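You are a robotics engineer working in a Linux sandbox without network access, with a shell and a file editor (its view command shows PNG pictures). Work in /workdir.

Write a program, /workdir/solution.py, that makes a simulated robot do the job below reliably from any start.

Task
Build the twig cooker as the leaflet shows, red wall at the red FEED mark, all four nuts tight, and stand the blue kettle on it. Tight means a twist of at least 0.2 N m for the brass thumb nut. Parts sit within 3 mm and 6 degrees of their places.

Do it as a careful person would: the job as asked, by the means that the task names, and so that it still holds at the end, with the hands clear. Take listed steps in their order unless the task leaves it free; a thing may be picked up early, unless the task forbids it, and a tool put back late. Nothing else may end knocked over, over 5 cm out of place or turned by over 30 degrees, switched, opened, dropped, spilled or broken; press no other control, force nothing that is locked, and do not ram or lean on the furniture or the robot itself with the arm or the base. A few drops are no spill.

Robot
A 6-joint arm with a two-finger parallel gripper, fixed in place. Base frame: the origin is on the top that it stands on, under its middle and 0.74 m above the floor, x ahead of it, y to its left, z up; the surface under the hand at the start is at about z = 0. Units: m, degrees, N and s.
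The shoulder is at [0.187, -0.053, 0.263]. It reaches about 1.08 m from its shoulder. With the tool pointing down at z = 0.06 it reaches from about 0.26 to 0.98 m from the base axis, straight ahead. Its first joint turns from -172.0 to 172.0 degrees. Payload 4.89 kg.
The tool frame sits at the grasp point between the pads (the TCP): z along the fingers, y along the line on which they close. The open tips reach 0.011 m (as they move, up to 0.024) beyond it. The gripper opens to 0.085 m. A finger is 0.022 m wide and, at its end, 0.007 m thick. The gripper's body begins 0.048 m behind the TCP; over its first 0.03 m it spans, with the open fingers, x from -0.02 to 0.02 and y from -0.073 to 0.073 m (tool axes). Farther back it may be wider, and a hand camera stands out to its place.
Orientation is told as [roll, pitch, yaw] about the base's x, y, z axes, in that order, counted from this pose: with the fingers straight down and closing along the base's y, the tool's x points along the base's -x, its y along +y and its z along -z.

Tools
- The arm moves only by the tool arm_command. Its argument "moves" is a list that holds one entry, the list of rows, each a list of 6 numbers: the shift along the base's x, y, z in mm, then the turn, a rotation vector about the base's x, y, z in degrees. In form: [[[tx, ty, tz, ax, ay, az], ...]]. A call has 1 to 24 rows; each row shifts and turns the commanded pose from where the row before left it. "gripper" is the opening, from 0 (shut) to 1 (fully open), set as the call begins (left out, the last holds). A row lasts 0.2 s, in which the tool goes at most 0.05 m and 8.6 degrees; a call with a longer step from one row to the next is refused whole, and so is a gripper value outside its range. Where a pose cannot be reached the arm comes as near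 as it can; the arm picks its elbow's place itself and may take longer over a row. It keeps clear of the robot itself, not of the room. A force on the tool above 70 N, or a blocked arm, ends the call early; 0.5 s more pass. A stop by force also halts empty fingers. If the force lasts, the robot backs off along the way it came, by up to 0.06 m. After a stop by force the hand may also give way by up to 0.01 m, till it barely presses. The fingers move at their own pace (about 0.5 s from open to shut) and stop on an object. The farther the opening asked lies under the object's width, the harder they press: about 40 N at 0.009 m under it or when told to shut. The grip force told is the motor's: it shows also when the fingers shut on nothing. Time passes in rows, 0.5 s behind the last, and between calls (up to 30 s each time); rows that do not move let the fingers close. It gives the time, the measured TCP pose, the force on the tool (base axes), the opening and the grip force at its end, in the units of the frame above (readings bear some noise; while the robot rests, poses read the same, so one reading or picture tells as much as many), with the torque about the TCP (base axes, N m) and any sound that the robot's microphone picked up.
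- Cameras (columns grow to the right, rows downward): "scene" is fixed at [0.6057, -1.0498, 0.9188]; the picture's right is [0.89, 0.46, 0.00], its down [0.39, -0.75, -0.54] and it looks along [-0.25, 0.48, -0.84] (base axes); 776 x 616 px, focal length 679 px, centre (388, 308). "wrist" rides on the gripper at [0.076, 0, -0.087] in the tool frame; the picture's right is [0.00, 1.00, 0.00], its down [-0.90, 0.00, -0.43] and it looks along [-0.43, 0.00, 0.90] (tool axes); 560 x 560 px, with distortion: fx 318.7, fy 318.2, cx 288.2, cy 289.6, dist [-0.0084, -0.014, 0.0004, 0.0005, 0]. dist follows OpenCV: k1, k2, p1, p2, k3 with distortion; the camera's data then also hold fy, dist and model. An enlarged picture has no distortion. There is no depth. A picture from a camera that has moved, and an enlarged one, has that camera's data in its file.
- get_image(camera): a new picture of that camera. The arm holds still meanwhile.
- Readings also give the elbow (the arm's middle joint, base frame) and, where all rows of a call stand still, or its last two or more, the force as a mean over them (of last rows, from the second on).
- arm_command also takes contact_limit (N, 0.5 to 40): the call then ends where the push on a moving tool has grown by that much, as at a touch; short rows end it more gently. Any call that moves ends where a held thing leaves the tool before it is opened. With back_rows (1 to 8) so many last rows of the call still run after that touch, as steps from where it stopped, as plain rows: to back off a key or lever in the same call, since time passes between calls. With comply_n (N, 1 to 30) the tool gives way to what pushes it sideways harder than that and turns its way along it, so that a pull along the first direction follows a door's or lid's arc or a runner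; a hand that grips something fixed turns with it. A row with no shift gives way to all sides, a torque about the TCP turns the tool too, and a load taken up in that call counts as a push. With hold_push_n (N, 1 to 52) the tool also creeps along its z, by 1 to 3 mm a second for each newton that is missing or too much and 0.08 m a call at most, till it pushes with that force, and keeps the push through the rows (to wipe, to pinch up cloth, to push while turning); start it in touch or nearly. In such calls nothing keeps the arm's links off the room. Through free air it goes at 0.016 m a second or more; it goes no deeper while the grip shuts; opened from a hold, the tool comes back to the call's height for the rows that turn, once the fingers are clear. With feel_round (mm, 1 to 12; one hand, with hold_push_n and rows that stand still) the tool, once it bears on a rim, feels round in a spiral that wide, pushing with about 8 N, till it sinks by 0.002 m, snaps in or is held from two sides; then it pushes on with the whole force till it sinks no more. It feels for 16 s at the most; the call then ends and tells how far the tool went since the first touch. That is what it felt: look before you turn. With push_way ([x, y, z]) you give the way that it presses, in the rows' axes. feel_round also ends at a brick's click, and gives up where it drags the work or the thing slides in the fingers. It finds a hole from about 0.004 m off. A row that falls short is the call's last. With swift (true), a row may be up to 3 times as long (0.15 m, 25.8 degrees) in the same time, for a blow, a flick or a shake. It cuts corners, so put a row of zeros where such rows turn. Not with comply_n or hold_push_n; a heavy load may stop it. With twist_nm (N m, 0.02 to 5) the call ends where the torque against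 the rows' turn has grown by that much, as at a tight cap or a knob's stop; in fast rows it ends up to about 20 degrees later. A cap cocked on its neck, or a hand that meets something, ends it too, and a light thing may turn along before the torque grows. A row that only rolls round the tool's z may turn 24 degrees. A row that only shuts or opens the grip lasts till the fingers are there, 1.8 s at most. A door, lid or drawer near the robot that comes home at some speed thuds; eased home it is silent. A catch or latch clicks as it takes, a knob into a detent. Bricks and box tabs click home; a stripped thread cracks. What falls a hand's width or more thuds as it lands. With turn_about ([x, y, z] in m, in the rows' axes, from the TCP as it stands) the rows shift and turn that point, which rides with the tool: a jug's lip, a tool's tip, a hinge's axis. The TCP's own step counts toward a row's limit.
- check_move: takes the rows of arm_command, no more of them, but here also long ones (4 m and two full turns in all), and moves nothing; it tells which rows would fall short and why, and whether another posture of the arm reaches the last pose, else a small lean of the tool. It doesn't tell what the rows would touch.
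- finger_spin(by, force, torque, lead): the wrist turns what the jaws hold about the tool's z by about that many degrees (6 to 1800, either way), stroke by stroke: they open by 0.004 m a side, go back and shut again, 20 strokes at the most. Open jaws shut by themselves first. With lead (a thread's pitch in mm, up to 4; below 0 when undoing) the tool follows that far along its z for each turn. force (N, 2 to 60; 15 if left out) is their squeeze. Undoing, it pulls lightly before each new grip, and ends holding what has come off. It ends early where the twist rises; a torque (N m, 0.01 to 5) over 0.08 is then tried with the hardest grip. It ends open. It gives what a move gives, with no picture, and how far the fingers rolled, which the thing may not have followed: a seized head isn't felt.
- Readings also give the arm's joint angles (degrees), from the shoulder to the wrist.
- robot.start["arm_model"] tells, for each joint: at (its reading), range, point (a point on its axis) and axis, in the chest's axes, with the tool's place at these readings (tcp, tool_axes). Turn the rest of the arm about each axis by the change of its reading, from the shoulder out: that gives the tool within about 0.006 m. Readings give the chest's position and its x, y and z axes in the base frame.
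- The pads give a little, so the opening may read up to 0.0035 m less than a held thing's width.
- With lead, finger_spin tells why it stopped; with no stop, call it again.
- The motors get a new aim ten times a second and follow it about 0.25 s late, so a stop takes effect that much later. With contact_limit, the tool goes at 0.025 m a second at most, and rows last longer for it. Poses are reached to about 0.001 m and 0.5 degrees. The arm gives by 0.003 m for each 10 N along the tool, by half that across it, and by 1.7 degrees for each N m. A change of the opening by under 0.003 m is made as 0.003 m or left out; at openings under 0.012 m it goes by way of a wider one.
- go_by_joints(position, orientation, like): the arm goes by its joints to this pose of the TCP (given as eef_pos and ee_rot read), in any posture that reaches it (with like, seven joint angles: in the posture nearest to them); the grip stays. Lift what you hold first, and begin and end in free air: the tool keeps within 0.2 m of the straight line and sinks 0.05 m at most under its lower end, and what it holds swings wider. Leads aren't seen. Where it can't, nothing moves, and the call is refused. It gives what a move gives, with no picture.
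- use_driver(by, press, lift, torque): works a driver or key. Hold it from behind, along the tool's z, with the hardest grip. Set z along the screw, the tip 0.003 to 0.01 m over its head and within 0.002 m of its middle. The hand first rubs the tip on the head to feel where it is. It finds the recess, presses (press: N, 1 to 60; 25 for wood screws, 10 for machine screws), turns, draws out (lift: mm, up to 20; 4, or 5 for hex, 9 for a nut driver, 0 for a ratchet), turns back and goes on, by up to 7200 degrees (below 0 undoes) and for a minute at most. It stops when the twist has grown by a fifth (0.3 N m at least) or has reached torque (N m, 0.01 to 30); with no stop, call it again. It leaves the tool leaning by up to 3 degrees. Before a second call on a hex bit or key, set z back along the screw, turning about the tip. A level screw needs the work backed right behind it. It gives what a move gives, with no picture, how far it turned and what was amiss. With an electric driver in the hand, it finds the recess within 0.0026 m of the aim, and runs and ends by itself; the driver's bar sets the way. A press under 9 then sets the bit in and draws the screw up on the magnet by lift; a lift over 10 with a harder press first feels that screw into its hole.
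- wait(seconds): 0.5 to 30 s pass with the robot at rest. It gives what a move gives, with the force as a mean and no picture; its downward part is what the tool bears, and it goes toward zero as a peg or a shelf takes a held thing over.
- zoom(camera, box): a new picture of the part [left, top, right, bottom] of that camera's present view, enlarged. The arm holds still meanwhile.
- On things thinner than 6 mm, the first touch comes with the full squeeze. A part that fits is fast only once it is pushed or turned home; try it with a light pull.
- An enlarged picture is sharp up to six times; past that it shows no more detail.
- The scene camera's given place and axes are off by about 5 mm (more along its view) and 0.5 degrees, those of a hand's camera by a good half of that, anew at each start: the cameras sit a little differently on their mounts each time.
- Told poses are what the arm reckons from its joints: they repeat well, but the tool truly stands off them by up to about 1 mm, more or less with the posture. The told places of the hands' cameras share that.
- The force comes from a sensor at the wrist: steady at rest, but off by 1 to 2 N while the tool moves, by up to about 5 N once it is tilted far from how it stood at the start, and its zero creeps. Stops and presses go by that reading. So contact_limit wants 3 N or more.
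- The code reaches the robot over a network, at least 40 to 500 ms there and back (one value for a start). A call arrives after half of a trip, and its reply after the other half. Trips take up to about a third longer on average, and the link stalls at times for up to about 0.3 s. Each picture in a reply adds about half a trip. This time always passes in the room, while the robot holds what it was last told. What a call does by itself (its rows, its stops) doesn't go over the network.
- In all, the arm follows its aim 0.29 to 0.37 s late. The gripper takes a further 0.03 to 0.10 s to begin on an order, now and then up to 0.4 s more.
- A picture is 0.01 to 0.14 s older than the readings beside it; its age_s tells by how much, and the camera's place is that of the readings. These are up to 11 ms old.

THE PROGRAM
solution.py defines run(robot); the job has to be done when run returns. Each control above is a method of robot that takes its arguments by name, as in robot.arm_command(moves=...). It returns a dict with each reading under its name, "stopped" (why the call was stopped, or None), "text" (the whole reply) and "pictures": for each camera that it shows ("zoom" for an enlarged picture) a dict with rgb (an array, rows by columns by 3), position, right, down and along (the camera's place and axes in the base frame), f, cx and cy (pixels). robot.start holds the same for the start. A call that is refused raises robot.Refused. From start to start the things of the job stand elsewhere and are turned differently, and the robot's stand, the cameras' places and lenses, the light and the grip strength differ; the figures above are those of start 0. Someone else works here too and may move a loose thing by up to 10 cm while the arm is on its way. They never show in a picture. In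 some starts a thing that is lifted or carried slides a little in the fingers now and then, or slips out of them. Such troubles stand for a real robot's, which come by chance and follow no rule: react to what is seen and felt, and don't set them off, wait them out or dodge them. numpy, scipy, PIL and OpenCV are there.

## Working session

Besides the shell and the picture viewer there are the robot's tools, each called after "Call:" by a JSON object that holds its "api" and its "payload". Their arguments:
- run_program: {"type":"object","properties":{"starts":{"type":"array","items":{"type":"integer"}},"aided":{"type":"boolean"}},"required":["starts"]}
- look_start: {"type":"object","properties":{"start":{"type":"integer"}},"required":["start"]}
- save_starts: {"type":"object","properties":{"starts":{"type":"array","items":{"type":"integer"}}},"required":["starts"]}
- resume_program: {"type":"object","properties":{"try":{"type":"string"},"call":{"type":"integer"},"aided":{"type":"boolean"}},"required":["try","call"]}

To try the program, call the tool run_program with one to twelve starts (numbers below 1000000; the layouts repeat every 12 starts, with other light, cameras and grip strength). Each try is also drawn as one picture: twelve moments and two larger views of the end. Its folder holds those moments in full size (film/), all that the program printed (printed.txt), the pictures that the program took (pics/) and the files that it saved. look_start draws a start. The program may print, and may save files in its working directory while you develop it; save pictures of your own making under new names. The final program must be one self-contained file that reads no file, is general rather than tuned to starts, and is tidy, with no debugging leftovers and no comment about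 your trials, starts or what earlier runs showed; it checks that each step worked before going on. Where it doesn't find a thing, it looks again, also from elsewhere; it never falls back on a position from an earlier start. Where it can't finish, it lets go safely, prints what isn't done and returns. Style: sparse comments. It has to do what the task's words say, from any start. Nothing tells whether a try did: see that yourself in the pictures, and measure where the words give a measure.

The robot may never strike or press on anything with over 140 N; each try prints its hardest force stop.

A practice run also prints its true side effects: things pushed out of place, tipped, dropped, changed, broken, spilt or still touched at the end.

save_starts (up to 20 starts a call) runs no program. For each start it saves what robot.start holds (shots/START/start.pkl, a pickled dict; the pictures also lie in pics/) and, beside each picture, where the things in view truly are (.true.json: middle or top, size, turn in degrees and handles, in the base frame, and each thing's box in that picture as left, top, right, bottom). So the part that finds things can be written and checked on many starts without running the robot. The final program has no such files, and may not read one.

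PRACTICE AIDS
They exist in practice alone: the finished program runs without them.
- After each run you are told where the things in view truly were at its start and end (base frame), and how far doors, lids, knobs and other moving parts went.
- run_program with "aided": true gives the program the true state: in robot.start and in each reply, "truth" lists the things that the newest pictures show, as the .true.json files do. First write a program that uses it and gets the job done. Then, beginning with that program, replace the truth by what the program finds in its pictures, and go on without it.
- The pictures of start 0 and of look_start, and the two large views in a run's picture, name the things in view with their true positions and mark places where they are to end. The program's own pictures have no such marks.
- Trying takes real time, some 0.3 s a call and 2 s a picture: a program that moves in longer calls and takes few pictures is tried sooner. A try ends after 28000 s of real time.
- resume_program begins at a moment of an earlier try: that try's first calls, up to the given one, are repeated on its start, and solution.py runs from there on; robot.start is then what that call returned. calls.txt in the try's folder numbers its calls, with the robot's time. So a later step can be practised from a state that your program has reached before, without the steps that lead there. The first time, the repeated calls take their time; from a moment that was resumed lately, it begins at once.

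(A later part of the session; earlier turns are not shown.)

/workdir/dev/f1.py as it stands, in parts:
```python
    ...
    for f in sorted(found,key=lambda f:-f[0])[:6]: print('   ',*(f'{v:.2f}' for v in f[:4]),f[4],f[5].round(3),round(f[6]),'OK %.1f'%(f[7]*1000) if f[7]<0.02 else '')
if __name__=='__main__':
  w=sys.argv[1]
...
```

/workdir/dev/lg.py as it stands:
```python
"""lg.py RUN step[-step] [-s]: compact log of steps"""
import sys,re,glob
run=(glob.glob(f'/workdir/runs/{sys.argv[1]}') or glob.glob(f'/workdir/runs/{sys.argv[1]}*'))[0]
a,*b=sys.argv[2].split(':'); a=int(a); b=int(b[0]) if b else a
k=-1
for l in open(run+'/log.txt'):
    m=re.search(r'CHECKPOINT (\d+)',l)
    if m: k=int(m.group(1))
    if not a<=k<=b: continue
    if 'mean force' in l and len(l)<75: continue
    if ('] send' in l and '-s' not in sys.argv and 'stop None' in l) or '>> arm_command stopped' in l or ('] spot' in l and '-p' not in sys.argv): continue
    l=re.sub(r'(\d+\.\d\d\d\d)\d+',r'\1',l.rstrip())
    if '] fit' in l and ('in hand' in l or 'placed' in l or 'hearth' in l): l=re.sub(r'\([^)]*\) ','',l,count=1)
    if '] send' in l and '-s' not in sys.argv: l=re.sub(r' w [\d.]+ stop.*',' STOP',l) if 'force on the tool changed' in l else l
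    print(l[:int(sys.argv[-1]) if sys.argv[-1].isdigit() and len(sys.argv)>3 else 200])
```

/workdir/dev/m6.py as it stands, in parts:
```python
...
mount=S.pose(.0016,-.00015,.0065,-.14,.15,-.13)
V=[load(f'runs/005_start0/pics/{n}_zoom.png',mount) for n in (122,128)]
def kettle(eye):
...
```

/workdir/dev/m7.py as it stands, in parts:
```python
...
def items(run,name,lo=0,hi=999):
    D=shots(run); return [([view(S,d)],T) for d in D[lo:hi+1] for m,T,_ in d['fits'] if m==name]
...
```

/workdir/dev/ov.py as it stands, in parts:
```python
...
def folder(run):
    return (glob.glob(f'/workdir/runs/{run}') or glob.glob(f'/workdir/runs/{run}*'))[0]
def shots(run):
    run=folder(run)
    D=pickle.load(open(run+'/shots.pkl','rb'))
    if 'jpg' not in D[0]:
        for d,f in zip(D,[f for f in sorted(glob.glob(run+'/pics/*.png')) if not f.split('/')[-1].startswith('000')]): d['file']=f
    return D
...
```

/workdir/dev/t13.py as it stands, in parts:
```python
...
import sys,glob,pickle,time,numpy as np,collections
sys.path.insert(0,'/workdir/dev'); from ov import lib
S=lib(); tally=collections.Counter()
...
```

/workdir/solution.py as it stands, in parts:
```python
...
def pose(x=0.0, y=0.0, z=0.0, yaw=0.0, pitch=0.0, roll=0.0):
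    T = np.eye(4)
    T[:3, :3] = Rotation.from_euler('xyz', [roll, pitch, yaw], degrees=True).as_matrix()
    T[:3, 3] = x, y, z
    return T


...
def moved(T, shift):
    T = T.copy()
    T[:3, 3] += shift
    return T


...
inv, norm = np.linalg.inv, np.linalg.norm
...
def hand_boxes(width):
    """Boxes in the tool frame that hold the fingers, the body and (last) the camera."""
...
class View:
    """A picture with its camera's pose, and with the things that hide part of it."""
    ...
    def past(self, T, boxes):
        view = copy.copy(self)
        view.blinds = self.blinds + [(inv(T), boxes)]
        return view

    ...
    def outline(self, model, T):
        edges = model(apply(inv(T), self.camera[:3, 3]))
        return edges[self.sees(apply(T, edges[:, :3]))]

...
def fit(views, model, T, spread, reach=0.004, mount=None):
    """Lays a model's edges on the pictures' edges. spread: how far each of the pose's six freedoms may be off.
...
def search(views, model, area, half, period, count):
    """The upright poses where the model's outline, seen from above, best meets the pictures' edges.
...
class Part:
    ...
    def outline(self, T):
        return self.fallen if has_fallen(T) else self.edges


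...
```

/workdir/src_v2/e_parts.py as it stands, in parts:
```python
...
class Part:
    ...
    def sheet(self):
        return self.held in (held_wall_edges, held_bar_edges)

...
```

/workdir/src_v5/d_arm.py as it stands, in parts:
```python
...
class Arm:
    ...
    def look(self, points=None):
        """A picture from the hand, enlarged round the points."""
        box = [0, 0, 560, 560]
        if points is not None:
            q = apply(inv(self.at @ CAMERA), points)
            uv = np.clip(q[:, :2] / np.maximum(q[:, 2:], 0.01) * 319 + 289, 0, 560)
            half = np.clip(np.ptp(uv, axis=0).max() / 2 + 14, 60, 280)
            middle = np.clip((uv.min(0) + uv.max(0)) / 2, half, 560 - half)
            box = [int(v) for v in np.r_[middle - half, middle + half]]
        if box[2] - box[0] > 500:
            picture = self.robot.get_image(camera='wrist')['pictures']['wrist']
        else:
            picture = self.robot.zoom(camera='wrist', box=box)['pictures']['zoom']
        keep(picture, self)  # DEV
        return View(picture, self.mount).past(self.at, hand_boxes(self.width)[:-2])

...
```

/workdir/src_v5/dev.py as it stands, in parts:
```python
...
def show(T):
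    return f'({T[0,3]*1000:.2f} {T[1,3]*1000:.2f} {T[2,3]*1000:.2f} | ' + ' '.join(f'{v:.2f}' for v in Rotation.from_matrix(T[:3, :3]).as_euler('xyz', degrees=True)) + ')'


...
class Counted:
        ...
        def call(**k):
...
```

View /workdir/v/a.png

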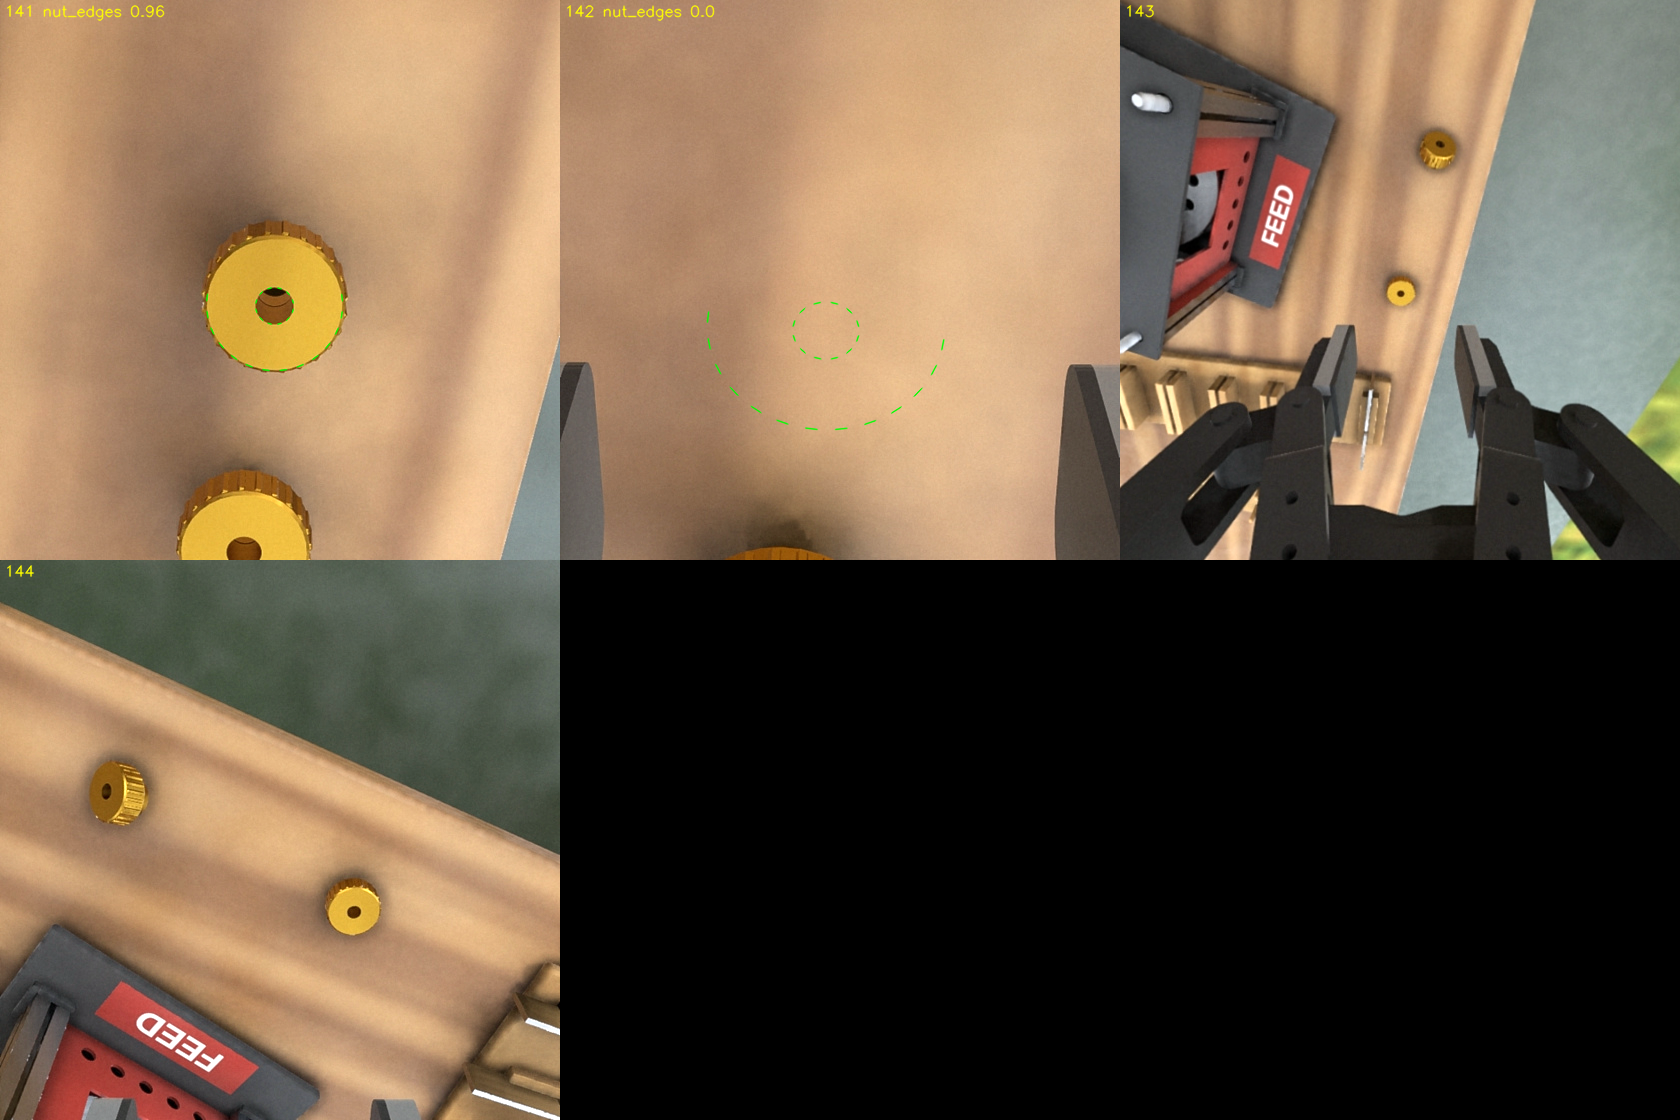

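```bash
cd /workdir && cp dev/final_1.py solution.py; ls runs/025_start300/pics | grep png | tr '\n' ' ' | sed 's/_zoom.png//g; s/.png//g' | cut -c1-1400; echo; awk '$2>440 && $2<700' runs/025_start300/calls.txt | awk '{printf "%s:%s:%s ",$1,$2,substr($4,1,1)}'
```

```text
000_scene 000_wrist 011_scene 015_wrist 017 020 022 025 027 030 034_wrist 036_wrist 039_wrist 041_wrist 044 046 049 052 056 057_wrist 062 066 076 078 081 083 087 091 092_wrist 095 104 107 109 111 115 119 120_wrist 130 138 141 143 145 148 152 153_wrist 157 166 169 173 175 178 183 184_wrist 190 196 198 201 203 207 211 212_wrist 220 225 227 230 232 235 239 240_wrist 248 256 258 260 262 264 267 272 273_wrist 275 284 286 288 290 294 298 299_wrist 304 313 315 317 320 323 327 328_wrist 330 339 341 344 346_wrist 352_wrist 356_wrist 357_wrist 360_wrist 366 369 372 374 377 380 381_wrist 382 386 388 394 398 401 404 408 415 418 420 424 427 428_wrist 429 433 435 440 444 448 451 454 461 465 470 474 478 482_wrist 484_wrist 486_wrist 488_wrist 490 493 495 498 501 502_wrist 503 505 508 513 517 520 523 526 530 533 536 543 546 548 552 555 556_wrist 557 560 562 567 571 574 577 581 584 587 590 597 600 602 605 611 613 615 618 621 622_wrist 624 630 632 635 637 641 644 645_wrist 650 656 658 660 662 667 670 671_wrist 681 686 

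257:440.1:a 258:440.1:z 259:440.3:g 260:441.9:a 261:443.4:a 262:444.9:a 263:446.4:a 264:446.4:z 265:452.1:a 266:457.5:a 267:461.4:a 268:466.9:a 269:469.3:a 270:470.6:a 271:472.3:a 272:472.4:z 273:476.2:a 274:476.2:z 275:479.4:a 276:479.4:z 277:482.0:a 278:482.0:z 279:483.4:a 280:485.7:a 281:485.7:z 282:487.8:a 283:490.3:a 284:491.2:a 285:491.2:z 286:491.4:g 287:493.0:a 288:493.1:z 289:498.7:a 290:504.2:a 291:508.1:a 292:513.6:a 293:516.2:a 294:517.5:a 295:519.2:a 296:519.3:z 297:522.5:a 298:522.5:z 299:528.1:a 300:529.4:a 301:529.5:z 302:531.8:a 303:531.9:g 304:533.2:a 305:534.3:a 306:535.2:a 307:537.5:a 308:537.6:g 309:540.0:a 310:542.7:a 311:543.6:a 312:543.6:g 313:544.3:g 314:545.9:a 315:547.4:a 316:547.4:g 317:552.1:a 318:553.2:a 319:555.2:a 320:556.5:a 321:557.6:a 322:557.7:z 323:565.7:a 324:565.8:z 325:571.4:a 326:572.9:a 327:573.0:z 328:575.4:a 329:575.4:z 330:576.8:a 331:579.1:a 332:579.2:z 333:581.4:a 334:585.1:a 335:585.1:z 336:585.5:g 337:585.7:z 338:587.2:a 339:588.7:a 340:590.2:a 341:590.3:z 342:594.0:a 343:594.1:z 344:597.5:a 345:599.1:a 346:600.4:a 347:601.5:a 348:601.5:z 349:603.1:a 350:605.6:a 351:608.1:a 352:608.2:z 353:612.5:a 354:617.0:a 355:617.1:z 356:621.5:a 357:625.5:a 358:625.6:z 359:629.7:a 360:634.0:a 361:634.1:z 362:636.6:a 363:638.0:a 364:642.3:a 365:643.6:a 366:644.7:a 367:650.0:a 368:650.0:z 369:655.6:a 370:657.0:a 371:657.0:z 372:659.6:a 373:659.6:z 374:661.0:a 375:663.4:a 376:663.4:z 377:665.7:a 378:668.6:a 379:668.6:z 380:669.1:g 381:669.2:z 382:670.7:a 383:672.2:a 384:673.7:a 385:673.8:z 386:677.7:a 387:677.7:z 388:683.7:a 389:685.2:a 390:686.5:a 391:687.6:a 392:687.6:z 393:689.2:a 394:691.5:a 395:694.0:a 396:694.0:z 397:698.4:a 
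```

```bash
cd /workdir && cat > dev/pc.py <<'E'
"""pc.py RUN call...: the program's pictures of these calls"""
import sys,glob,cv2,numpy as np
sys.path.insert(0,'/workdir/dev'); from ov import folder,sheet
def pics(run):
    run=folder(run)
    calls=[int(l.split()[0]) for l in open(run+'/calls.txt') if l.split()[-1] in ('zoom','get_image')]
    files=[f for f in sorted(glob.glob(run+'/pics/*.png'),key=lambda f:int(f.split('/')[-1].split('_')[0])) if not f.split('/')[-1].startswith('000')]
    assert len(calls)==len(files),(len(calls),len(files))
    return dict(zip(calls,files))
if __name__=='__main__':
    P=pics(sys.argv[1]); ims=[]
    for k in sys.argv[2:]:
        im=cv2.resize(np.clip(cv2.imread(P[int(k)])*1.6,0,255).astype('uint8'),(560,560)); cv2.putText(im,k,(4,16),0,.5,(0,255,255),1); ims.append(im)
    sheet(ims)
E
rm v/a.png; python dev/pc.py 025_start300 296 316 322 336 348 380
```

```text
(no output)
```

View /workdir/v/a.png

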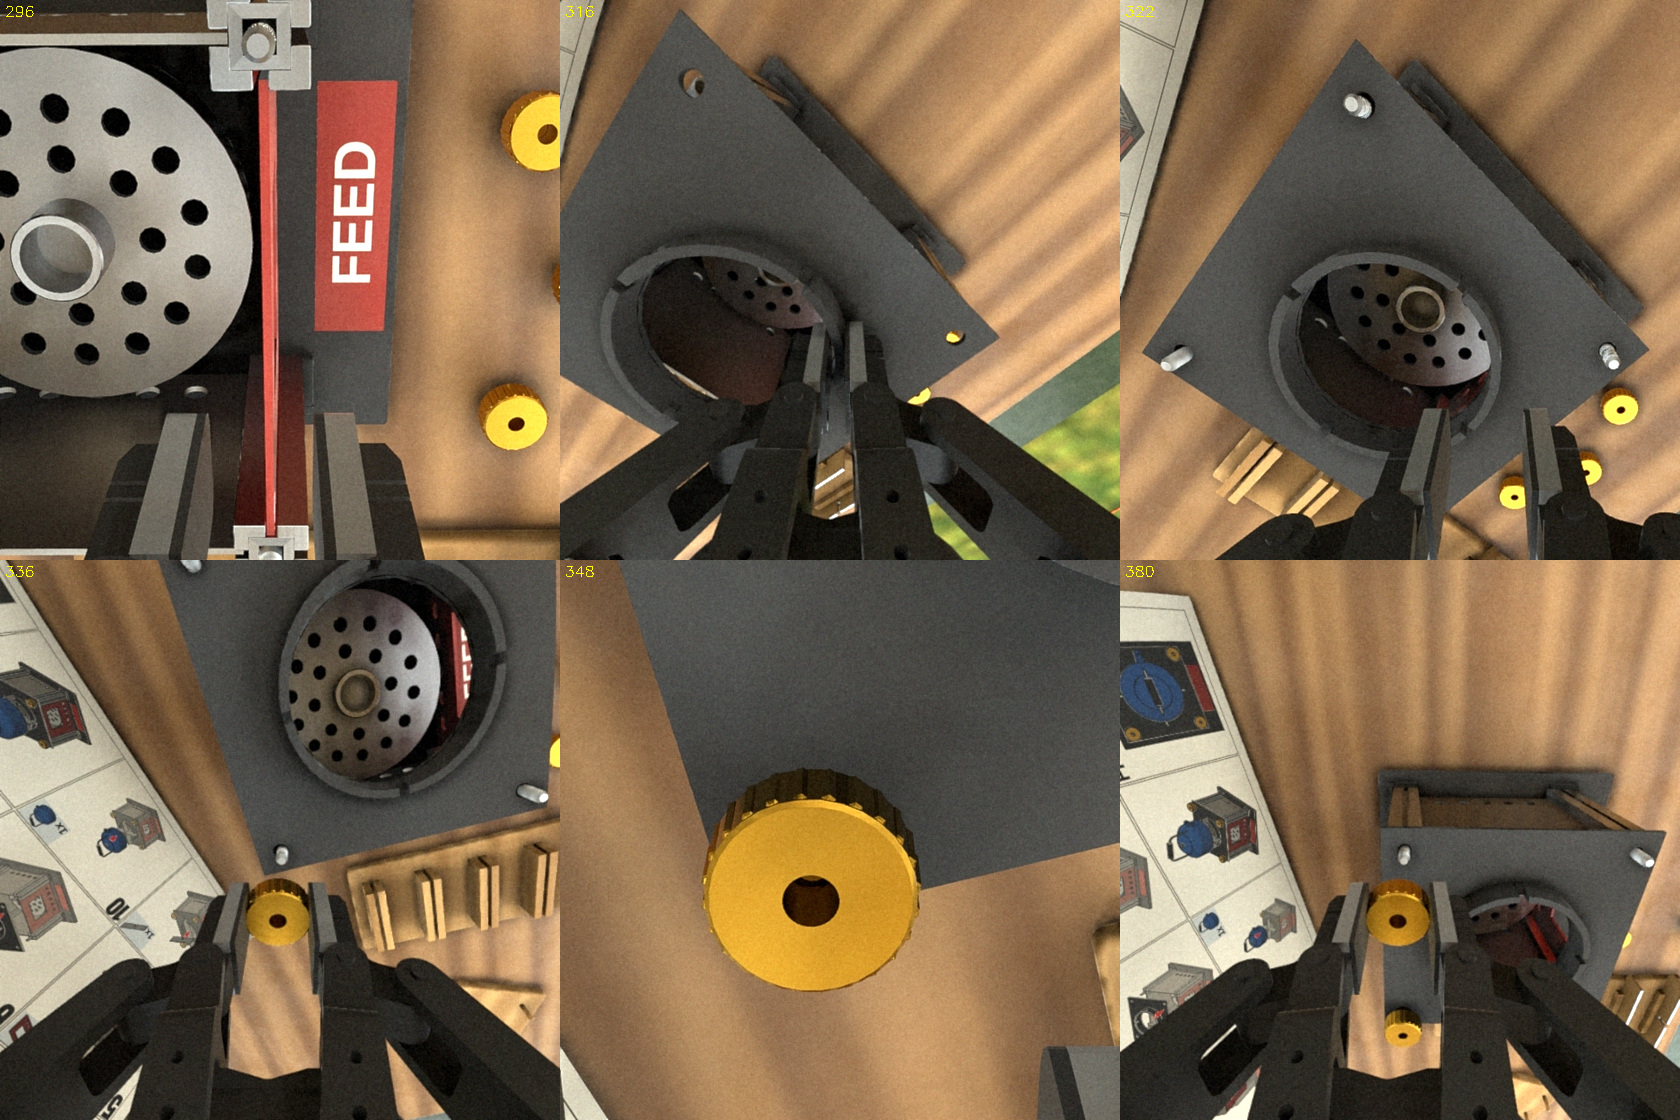

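```bash
cd /workdir && cat > dev/probe.py <<'E'
def run(robot):
    s = robot.start
    print(s['eef_pos'], s['wrist_force'], s['grip_width'])
    robot.arm_command(moves=[[[0, 0, 20, 0, 0, 0]] * 8])
    seen = {}
    for camera in ('wrist', 'scene'):
        t = robot.get_image(camera=camera)['truth']
        for x in (t if isinstance(t, list) else t.get('things', [])):
            if 'centre' in x and x['centre'][2] > 0.05 and 'leaflet' not in x['name']:
                seen[x['name'], tuple(x['centre'])] = (x['yaw'], x['tilt'], x.get('size'))
    for k, v in seen.items():
        print(k, v)
E
cp dev/probe.py solution.py
```

```text
(no output)
```

Call:
{"api": "resume_program", "payload": {"try": "025_start300", "call": 322, "aided": true}}

```text
start 300: the program ran to its end; ended at 561 s after 3 calls; force stops 0; side effects: none; picture: runs/027_start300/film.png
truly, at the start (base frame, m): cooker hearth middle [0.278, -0.517, 0.065], turned 85.0 degrees; grooved post middle [0.353, -0.955, 0.062], turned 62.0 degrees; grooved post middle [0.377, -0.911, 0.062], turned 62.0 degrees; grooved post middle [0.292, -0.922, 0.062], turned 62.0 degrees; grooved post middle [0.315, -0.878, 0.062], turned 62.0 degrees; feed wall middle [0.393, -0.727, 0.06], turned 86.0 degrees; vented wall middle [0.343, -0.723, 0.06], turned 86.0 degrees; vented wall middle [0.293, -0.719, 0.06], turned 86.0 degrees; vented wall middle [0.243, -0.715, 0.06], turned 86.0 degrees; ash pan middle [0.446, -0.292, 0.012], turned 84.0 degrees; fire grate middle [0.448, -0.118, 0.014], turned 95.0 degrees; top plate middle [0.239, -0.276, 0.01], turned 87.0 degrees; pot bar middle [0.493, -0.735, 0.022], turned 86.0 degrees; pot bar middle [0.444, -0.731, 0.022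], turned 86.0 degrees; blue billy kettle middle [0.198, -0.107, 0.06], turned 167.0 degrees; brass thumb nut middle [0.503, -0.608, 0.009], turned 83.0 degrees
truly, at the end (base frame, m): cooker hearth middle [0.278, -0.517, 0.065], turned 85.0 degrees; grooved post middle [0.326, -0.587, 0.062], turned -5.0 degrees; grooved post middle [0.336, -0.457, 0.062], turned 86.0 degrees; grooved post middle [0.207, -0.446, 0.062], turned -4.0 degrees; grooved post middle [0.196, -0.576, 0.062], turned 85.0 degrees; feed wall middle [0.331, -0.523, 0.062], turned 85.0 degrees; vented wall middle [0.272, -0.452, 0.062], turned 175.0 degrees; vented wall middle [0.261, -0.581, 0.062], turned 175.0 degrees; vented wall middle [0.202, -0.51, 0.062], turned 85.0 degrees; ash pan middle [0.266, -0.516, 0.024], turned 60.0 degrees; fire grate middle [0.267, -0.516, 0.044], turned 85.0 degrees; top plate middle [0.244, -0.273, 0.01], turned 88.0 degrees; pot bar middle [0.492, -0.735, 0.022], turned 86.0 degrees; pot bar middle [0.442, -0.731, 0.022], turned 86.0 degrees; blue billy kettle middle [0.198, -0.107, 0.06], turned 167.0 degrees; brass thumb nut middle [0.503, -0.608, 0.009], turned 83.0 degrees
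[0.2995, -0.4888, 0.1931] [0.1, 0.2, -0.6] 0.022
('cooker hearth', (0.278, -0.517, 0.065)) (85.0, 0, [0.176, 0.198, 0.129])
('grooved post', (0.326, -0.587, 0.062)) (-5.0, 0, [0.02, 0.02, 0.1])
('grooved post', (0.336, -0.457, 0.062)) (86.0, 0, [0.02, 0.02, 0.1])
('grooved post', (0.207, -0.446, 0.062)) (-4.0, 0, [0.02, 0.02, 0.1])
('grooved post', (0.196, -0.576, 0.062)) (85.0, 0, [0.02, 0.02, 0.1])
('feed wall', (0.331, -0.523, 0.062)) (85.0, 0, [0.116, 0.002, 0.099])
('vented wall', (0.272, -0.452, 0.062)) (175.0, 0, [0.116, 0.002, 0.099])
('vented wall', (0.261, -0.581, 0.062)) (175.0, 0, [0.116, 0.002, 0.099])
('vented wall', (0.202, -0.51, 0.062)) (85.0, 0, [0.116, 0.002, 0.099])
('blue billy kettle', (0.198, -0.107, 0.06)) (167.0, 0, [0.127, 0.106, 0.119])
```

Call:
{"api": "resume_program", "payload": {"try": "025_start300", "call": 366, "aided": true}}

```text
start 300: the program ran to its end; ended at 664 s after 3 calls; force stops 0; side effects: none; picture: runs/028_start300/film.png
truly, at the start (base frame, m): cooker hearth middle [0.278, -0.517, 0.065], turned 85.0 degrees; grooved post middle [0.353, -0.955, 0.062], turned 62.0 degrees; grooved post middle [0.377, -0.911, 0.062], turned 62.0 degrees; grooved post middle [0.292, -0.922, 0.062], turned 62.0 degrees; grooved post middle [0.315, -0.878, 0.062], turned 62.0 degrees; feed wall middle [0.393, -0.727, 0.06], turned 86.0 degrees; vented wall middle [0.343, -0.723, 0.06], turned 86.0 degrees; vented wall middle [0.293, -0.719, 0.06], turned 86.0 degrees; vented wall middle [0.243, -0.715, 0.06], turned 86.0 degrees; ash pan middle [0.446, -0.292, 0.012], turned 84.0 degrees; fire grate middle [0.448, -0.118, 0.014], turned 95.0 degrees; top plate middle [0.239, -0.276, 0.01], turned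 87.0 degrees; pot bar middle [0.493, -0.735, 0.022], turned 86.0 degrees; pot bar middle [0.444, -0.731, 0.022], turned 86.0 degrees; blue billy kettle middle [0.198, -0.107, 0.06], turned 167.0 degrees; brass thumb nut middle [0.503, -0.608, 0.009], turned 83.0 degrees
truly, at the end (base frame, m): cooker hearth middle [0.276, -0.517, 0.065], turned 84.0 degrees; grooved post middle [0.324, -0.587, 0.062], turned -6.0 degrees; grooved post middle [0.336, -0.457, 0.062], turned 85.0 degrees; grooved post middle [0.207, -0.444, 0.062], turned -5.0 degrees; grooved post middle [0.194, -0.574, 0.062], turned 84.0 degrees; feed wall middle [0.33, -0.523, 0.062], turned 84.0 degrees; vented wall middle [0.272, -0.451, 0.062], turned 174.0 degrees; vented wall middle [0.258, -0.58, 0.062], turned 174.0 degrees; vented wall middle [0.201, -0.509, 0.062], turned 84.0 degrees; ash pan middle [0.265, -0.516, 0.024], turned 59.0 degrees; fire grate middle [0.266, -0.516, 0.044], turned 84.0 degrees; top plate middle [0.244, -0.273, 0.01], turned 88.0 degrees; pot bar middle [0.492, -0.735, 0.022], turned 86.0 degrees; pot bar middle [0.442, -0.731, 0.022], turned 86.0 degrees; blue billy kettle middle [0.198, -0.107, 0.06], turned 167.0 degrees; brass thumb nut middle [0.503, -0.608, 0.009], turned 83.0 degrees
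[0.191, -0.5726, 0.1999] [0.2, 0.6, -0.4] 0.0416
('cooker hearth', (0.276, -0.517, 0.065)) (84.0, 0, [0.176, 0.198, 0.129])
('grooved post', (0.324, -0.587, 0.062)) (-6.0, 0, [0.02, 0.02, 0.1])
('grooved post', (0.336, -0.457, 0.062)) (85.0, 0, [0.02, 0.02, 0.1])
('grooved post', (0.207, -0.444, 0.062)) (-5.0, 0, [0.02, 0.02, 0.1])
('grooved post', (0.194, -0.574, 0.062)) (84.0, 0, [0.02, 0.02, 0.1])
('feed wall', (0.33, -0.523, 0.062)) (84.0, 0, [0.116, 0.002, 0.099])
('vented wall', (0.272, -0.451, 0.062)) (174.0, 0, [0.116, 0.002, 0.099])
('vented wall', (0.258, -0.58, 0.062)) (174.0, 0, [0.116, 0.002, 0.099])
('vented wall', (0.201, -0.509, 0.062)) (84.0, 0, [0.116, 0.002, 0.099])
('blue billy kettle', (0.198, -0.107, 0.06)) (167.0, 0, [0.127, 0.106, 0.119])
```

```bash
cd /workdir && cp dev/final_1.py solution.py && cat > dev/off.py <<'E'
"""views of a run of the clean program"""
import sys,json,cv2,numpy as np
sys.path.insert(0,'/workdir/dev'); from ov import *; from pc import pics
S=lib()
def load(run):
    P=pics(run)
    def V(k,mount=np.eye(4)):
        d=json.load(open(P[k][:-3]+'json')); d['rgb']=cv2.imread(P[k])[...,::-1].copy()
        v=S.View(d,mount); tool=v.told@S.inv(S.CAMERA)
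        return v.past(tool,S.hand_boxes(0.018)[:-2])
    ks=sorted(P); ks=[k for k in ks if 'scene' not in P[k]]
    sc=[k for k in P if 'scene' in P[k]][0]
    H=S.search([V(sc)],S.base_edges,np.eye(4),(1,1),360,1)[0][0]
    H,_=S.fit([V(ks[0])],S.base_edges,S.search([V(ks[0])],S.base_edges,H,(.15,.15),360,1)[0][0],S.ON_TABLE,.006)
    H,sh,mount=S.fit([V(k) for k in ks[1:7]],S.hearth_edges,H,(0.01,0.01,0.001,0.05,0.05,3),0.008,np.eye(4))
    print('hearth',S.show(H),sh)
    return P,H,(lambda k:V(k,mount))
E
cat > /tmp/a.py <<'E'
import sys; sys.path.insert(0,'/workdir/dev'); from off import *
P,H,V=load('025_start300')
W=H@S.pose(0,S.ROD,S.FLOOR)
for ks in ([219],[221],[219,221],[235],[259],[286],[235,259,286]):
    for up in (0,0.004):
        T,s=S.fit([V(k) for k in ks],S.wall_edges,S.moved(W,S.UP*up),(0.0015,0.0015,0.004,0.3,2,1.5)); print('wall',ks,S.show(S.inv(W)@T),round(s,2))
W=H@S.pose(0,0,S.POST_TOP)
for k in [k for k in P if 322<=k<560]:
    v=V(k)
    if len(v.outline(S.near_plate_edges,W))>50 and 'wrist' in P[k] or k==322:
        T,s=S.fit([v],S.near_plate_edges,W,(0.002,0.002,0.003,2,2,1.5)); print('plate',k,S.show(S.inv(W)@T),round(s,2))
E
python /tmp/a.py; rm v/a.png; python dev/pc.py 025_start300 200 204 212 219 221 235
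```

```text
hearth (265.36 -516.51 0.24 | 0.06 0.04 85.47) 0.9421487603305785
wall [219] (0.47 -0.40 -0.53 | 0.03 0.26 -0.55) 1.0
wall [219] (-0.04 -0.54 5.15 | 0.03 0.86 -0.52) 1.0
wall [221] (0.60 -0.25 -0.56 | -0.02 0.34 -0.72) 0.82
wall [221] (-0.09 2.08 5.64 | -0.15 0.10 -0.63) 0.82
wall [219, 221] (0.73 -0.43 -1.02 | -0.00 0.08 -0.58) 0.89
wall [219, 221] (0.73 -0.43 -1.01 | -0.00 0.08 -0.58) 0.89
wall [235] (-0.09 -0.32 -1.21 | 0.02 0.67 -0.58) 1.0
wall [235] (0.13 -0.07 5.50 | -0.00 0.53 -0.58) 1.0
wall [259] (0.46 -0.61 2.43 | 0.03 1.53 -0.64) 1.0
wall [259] (-0.18 -0.50 4.00 | 0.04 -1.18 -0.49) 0.98
wall [286] (0.16 -1.57 2.60 | 0.14 1.88 0.47) 1.0
wall [286] (-1.02 -3.01 5.50 | 0.23 0.58 -0.24) 0.98
wall [235, 259, 286] (0.80 -0.46 0.39 | 0.05 0.21 -0.52) 0.95
wall [235, 259, 286] (0.80 -0.46 0.40 | 0.05 0.21 -0.52) 0.95
plate 322 (0.65 0.38 1.44 | 1.20 0.00 -0.27) 0.88
plate 336 (0.89 0.85 1.64 | 1.19 0.07 -0.38) 0.9
plate 380 (1.30 0.21 2.60 | -0.05 -0.23 -0.30) 0.83
plate 433 (0.37 0.17 2.54 | -0.01 0.12 -0.48) 0.87
plate 435 (0.62 1.42 1.99 | -0.15 -0.06 -0.54) 0.85
plate 451 (0.19 0.04 1.81 | -1.07 0.30 -0.46) 0.77
plate 502 (1.36 0.77 1.50 | 1.33 0.15 -0.39) 0.85
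```

View /workdir/v/a.png

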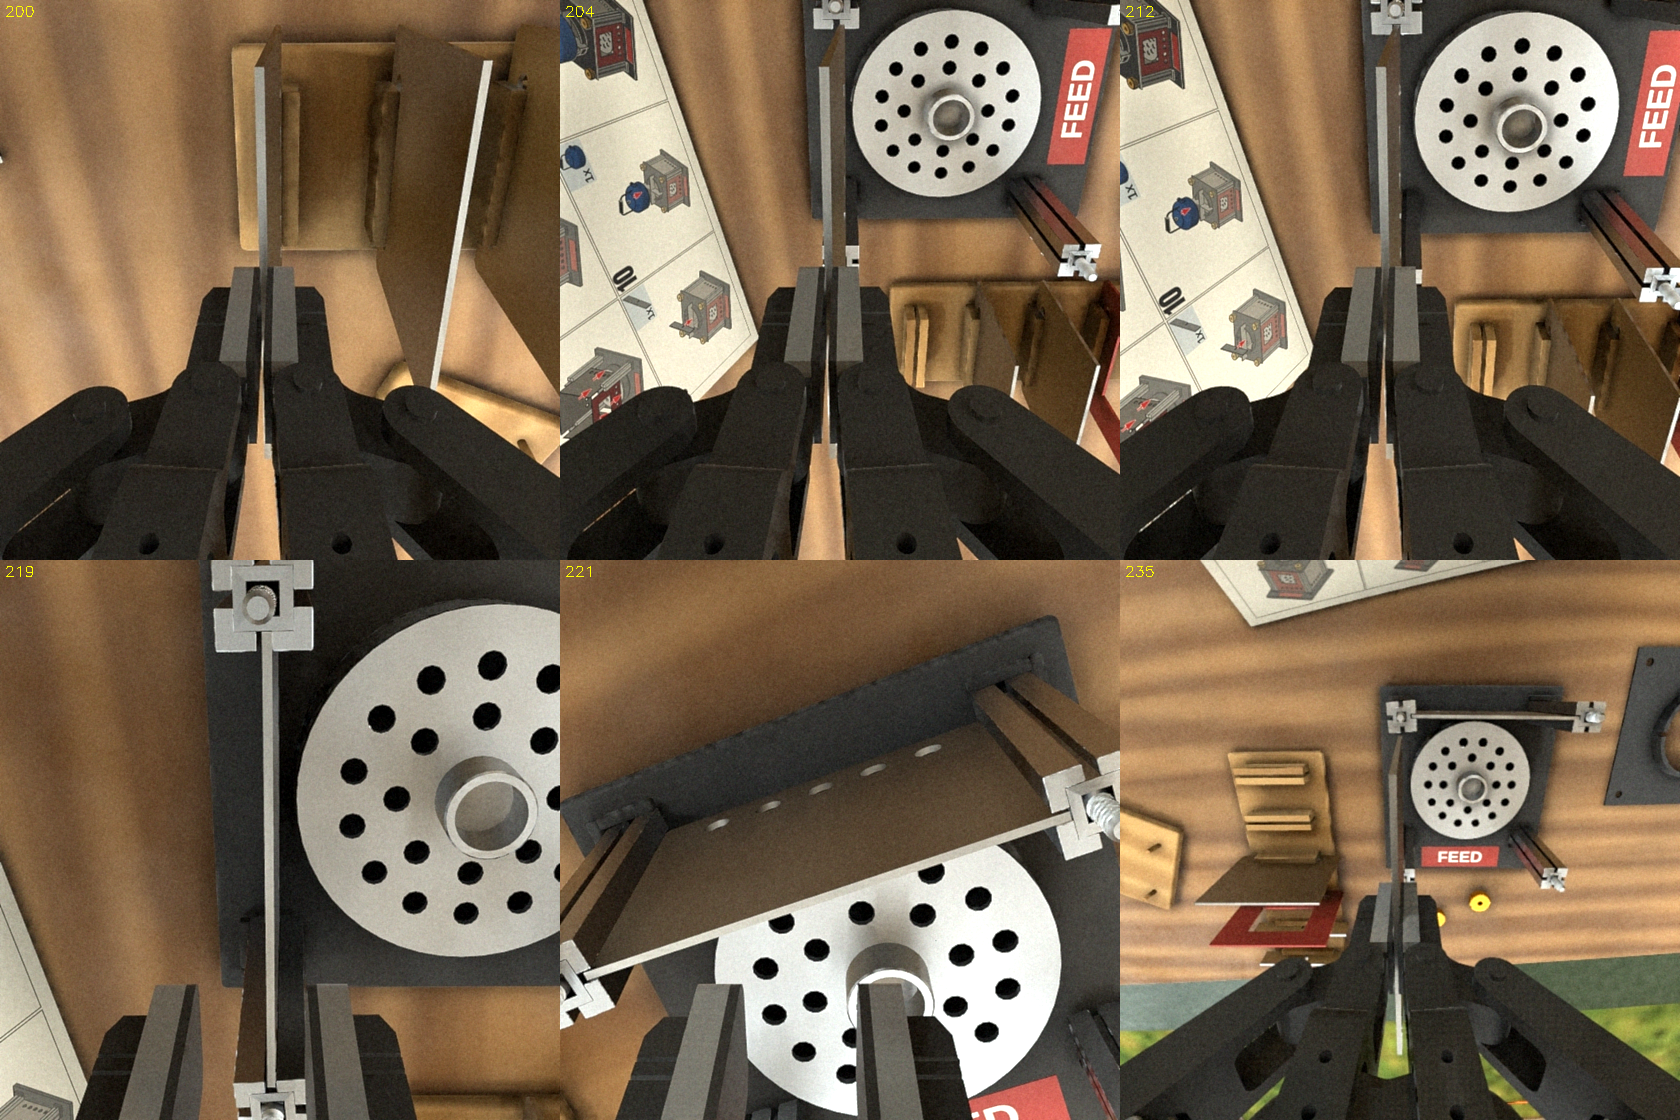

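```bash
cd /workdir && for r in runs/015_* runs/020_* runs/023_* runs/024_*; do python dev/lg.py ${r#runs/} 10 -s 260 | grep -E "bottom|placed|feel_round" | sed -E 's/^\[[^]]*\] //; s/fit near_plate_edges//; s/shot [0-9]+//; s/send.*feel_round.*/FEEL/' | tr '\n' ' ' | cut -c1-230 | sed "s|^|${r: -3} |"; done; cat > /tmp/a.py <<'E'
import sys; sys.path.insert(0,'/workdir/dev'); from off import *
for run in ('025_start304','025_start301'):
    P,H,V=load(run); W=H@S.pose(0,0,S.POST_TOP); n=0
    for k in [k for k in P if 290<=k<420]:
        v=V(k)
        if len(v.outline(S.near_plate_edges,W))>70:
            T,s=S.fit([v],S.near_plate_edges,W,(0.002,0.002,0.003,2,2,1.5))
            if s>0.75: print('plate',k,S.show(S.inv(W)@T),round(s,2))
E
python /tmp/a.py
```

```text
t24 bottom (0.46 -0.80 115.21 | -0.04 0.12 0.07) FEEL bottom (-0.58 1.43 111.59 | 0.17 -0.14 0.08)  0.88  placed (-0.94 1.16 0.19 | 0.02 -0.03 0.08) TRUE [1.2 1.7 0.7] tilt 0 
t26 bottom (0.44 0.28 112.13 | -0.13 0.06 0.10)  0.87  placed (0.47 0.37 0.24 | 0.01 0.06 0.13) TRUE [ 0.8  1.  -0.2] tilt 0 
t29 bottom (-0.26 0.07 112.19 | -0.01 -0.10 -0.12)  0.85  placed (0.32 0.25 -0.10 | 0.04 0.04 -0.13) TRUE [-0.1 -0.2  0.3] tilt 0 
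t30 bottom (-0.33 -0.05 112.44 | -0.22 -0.01 89.98)  0.85  placed (0.01 -0.05 -0.15 | 0.00 0.04 0.04) TRUE [-0.1 -0.   0.5] tilt 0 
t31 bottom (0.93 -0.19 113.62 | 0.59 0.13 -0.17)  0.86  placed (0.97 -0.24 1.62 | 1.09 0.00 -0.09) TRUE [-0.2 -1.4  0.2] tilt 1 
t36 bottom (0.31 -0.32 112.10 | -0.01 -0.02 -0.02)  0.87  placed (0.11 -0.25 0.16 | 0.01 -0.04 -0.03) TRUE [-0.5  0.9  0.3] tilt 0 
t37 bottom (0.03 0.24 112.23 | -0.05 0.09 0.08)  0.84  placed (0.21 0.51 -0.17 | 0.04 0.06 0.05) TRUE [ 0.6 -0.7  0.4] tilt 0 
t39 bottom (0.13 0.12 111.77 | 0.06 -0.13 -0.17)  0.86  placed (0.02 0.52 -0.01 | 0.03 0.02 -0.16) TRUE [-0.7  0.9  0.5] tilt 0 
t40 bottom (0.27 -0.05 111.64 | 0.07 0.00 -0.11)  0.87  placed (-0.21 0.19 -0.06 | 0.02 0.08 -0.13) TRUE [ 0.9 -0.1  0.1] tilt 0 
t44 bottom (-0.32 -0.73 111.61 | -0.18 -0.04 0.26)  0.79  placed (-0.32 -0.59 -0.20 | 0.08 -0.02 0.25) TRUE [-0.6  0.9  0.4] tilt 0 
t45 bottom (0.27 -0.20 111.96 | 0.16 0.06 -90.12)  0.83  placed (0.09 0.31 -0.12 | -0.00 -0.07 -0.17) TRUE [0.8 0.3 0.2] tilt 0 
t46 bottom (0.02 -0.13 111.88 | 0.02 -0.15 0.04)  0.89  placed (-0.14 -0.18 -0.09 | 0.08 0.01 0.01) TRUE [0.2 0.7 0.1] tilt 0 
100 bottom (-0.51 0.14 111.82 | 0.02 -0.07 -0.06)  0.82  placed (-0.44 -0.09 -0.28 | 0.06 0.06 -0.06) TRUE [0.7 0.4 0.3] tilt 0 
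101 bottom (-0.07 -0.14 114.04 | -0.07 0.17 0.12)  0.86  placed (-0.61 -0.43 2.01 | -0.08 1.23 0.26) TRUE [ 0.7  0.7 -0.7] tilt 1 
102 bottom (-0.76 0.50 115.59 | -0.04 0.16 89.81) FEEL bottom (-0.51 0.58 112.99 | -0.33 0.28 89.91)  0.88  placed (0.81 0.80 0.40 | -0.01 0.01 -0.12) TRUE [ 1.1  0.5 -0.5] tilt 0 
103 bottom (0.43 -0.24 113.05 | 0.24 -0.05 -0.24)  0.87  placed (0.33 0.14 1.60 | 1.13 -0.02 -0.39) TRUE [-0.9  0.4 -0.1] tilt 1 
104 bottom (-0.45 -0.20 111.69 | -0.01 0.13 0.18)  0.79  placed (-0.34 -0.19 -0.21 | 0.09 0.00 0.09) TRUE [-0.   0.8  0.4] tilt 0 
105 bottom (-0.27 -0.59 112.26 | 0.12 -0.02 -89.79)  0.83  placed (0.31 -0.25 0.25 | 0.03 -0.05 0.22) TRUE [0.3 0.6 0.6] tilt 0 
106 bottom (-0.50 0.04 111.73 | -0.05 -0.11 0.17)  0.86  placed (-0.44 -0.16 -0.10 | 0.01 0.07 0.17) TRUE [-1.2  0.5  0.7] tilt 0 
108 bottom (0.06 -0.65 111.83 | -0.09 -0.12 0.20)  0.79  placed (0.04 -0.38 -0.22 | -0.06 -0.03 0.16) TRUE [-0.3 -0.1  0.7] tilt 0 
109 bottom (-0.17 -0.64 111.60 | -0.11 -0.09 -0.14)  0.86  placed (-0.06 -0.24 -0.16 | -0.01 -0.05 -0.14) TRUE [1.5 0.6 0.9] tilt 0 
110 bottom (0.40 0.51 111.41 | 0.25 -0.12 0.09)  0.87  placed (0.53 0.11 -0.56 | -0.01 0.02 0.08) TRUE [-0.7 -0.4  0.9] tilt 0 
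111 bottom (-1.14 0.83 111.69 | 0.28 0.27 -0.24)  0.86  placed (-0.90 0.59 -0.34 | -0.04 0.06 -0.21) TRUE [-0.   0.8  0.1] tilt 0 
140 bottom (0.30 0.40 111.85 | -0.17 0.00 0.09)  0.89  placed (0.14 0.26 -0.39 | 0.12 0.00 0.05) TRUE [-0.6  0.8  0.6] tilt 0 
141 bottom (0.11 -0.37 111.91 | 0.02 0.00 -89.86)  0.85  placed (0.09 -0.03 -0.15 | -0.00 -0.10 0.13) TRUE [-0.5  1.2 -0.2] tilt 0 
142 bottom (-0.05 0.44 111.51 | -0.00 -0.07 -0.28)  0.88  placed (-0.13 0.57 -0.12 | 0.07 -0.01 -0.27) TRUE [0.6 0.6 0.3] tilt 0 
143 bottom (0.24 0.42 111.72 | 0.00 -0.01 -89.92)  0.81  placed (-0.40 0.12 0.20 | 0.01 -0.04 0.10) TRUE [ 0.6 -0.7  0.3] tilt 0 
146 bottom (0.29 -0.21 112.03 | 0.13 -0.11 -0.12)  0.85  placed (-0.01 0.04 -0.04 | -0.06 0.11 -0.12) TRUE [ 0.3 -0.7  0.5] tilt 0 
150 bottom (0.16 0.12 111.73 | 0.18 -0.18 90.29)  0.9  placed (-0.42 0.02 -0.31 | 0.04 0.03 0.19) TRUE [0.3 0.6 0.8] tilt 0 
204 bottom (0.52 -0.14 111.56 | -0.05 0.01 0.08)  0.83  placed (0.35 -0.15 -0.30 | 0.02 -0.01 -0.07) TRUE [ 0.7 -0.   1. ] tilt 0 
205 bottom (-0.34 -0.54 111.82 | -0.13 -0.03 90.22)  0.85  placed (-0.72 0.42 -0.16 | 0.04 -0.02 0.22) TRUE [0.2 0.3 0.2] tilt 0 
206 bottom (0.31 0.10 111.70 | 0.09 0.02 -0.04)  0.87  placed (0.23 -0.03 0.10 | -0.00 0.06 -0.00) TRUE [-0.2 -0.6  0.3] tilt 0 
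207 bottom (-0.56 -0.32 111.92 | -0.08 -0.12 0.06)  0.9  placed (-0.37 -0.11 -0.02 | -0.01 0.05 0.06) TRUE [ 0.3 -0.2  0.5] tilt 0 
208 bottom (0.80 0.18 112.47 | -0.06 0.10 0.22)  0.86  placed (0.54 0.25 0.08 | 0.03 0.01 0.23) TRUE [ 0.2  1.  -0.6] tilt 0 
209 bottom (-0.44 0.06 111.98 | -0.03 0.13 0.13)  0.83  placed (-0.07 -0.01 0.04 | 0.00 0.05 0.10) TRUE [ 0.1  0.7 -0.1] tilt 0 
210 bottom (1.08 -0.13 112.03 | -0.23 0.03 89.90)  0.84  placed (-0.01 -0.73 -0.05 | 0.01 0.04 -0.12) TRUE [ 0.9 -1.2  0.6] tilt 0 
211 bottom (0.14 -0.09 111.91 | 0.06 -0.00 -0.11)  0.83  placed (0.55 -0.48 -0.40 | -0.05 0.02 -0.07) TRUE [ 0.7 -0.6  0.6] tilt 0 
212 bottom (-0.12 -0.27 112.16 | 0.03 0.05 -0.03)  0.83  placed (-0.24 -0.14 0.07 | 0.04 0.03 -0.02) TRUE [1.  0.5 0.2] tilt 0 
213 bottom (0.63 0.21 111.82 | -0.09 0.05 -90.02)  0.82  placed (-0.22 0.58 0.11 | -0.03 -0.02 -0.12) TRUE [ 0.4 -1.2  0.6] tilt 0 
214 bottom (0.18 -0.00 112.05 | -0.08 -0.17 0.04)  0.85  placed (0.15 0.05 -0.09 | 0.05 -0.06 0.10) TRUE [-0.9 -0.5  0.4] tilt 0 
215 bottom (-0.79 0.08 112.26 | 0.15 -0.11 -90.15)  0.85  placed (0.08 -0.41 -0.11 | -0.08 -0.18 -0.21) TRUE [-0.1 -0.2  0.3] tilt 0 
hearth (303.75 -537.46 0.65 | 0.08 -0.00 83.37) 0.928150765606596
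plate 344 (0.53 -0.32 1.52 | 1.27 -0.01 -0.27) 0.87
plate 358 (1.45 0.35 1.72 | 1.16 -0.09 -0.15) 0.92
hearth (299.13 -525.64 0.75 | -0.04 0.02 74.83) 0.943127962085308
plate 304 (-0.47 0.23 -0.28 | 0.05 0.04 -0.35) 0.78
plate 318 (-0.14 0.51 -0.34 | -0.03 0.03 -0.38) 0.87
```

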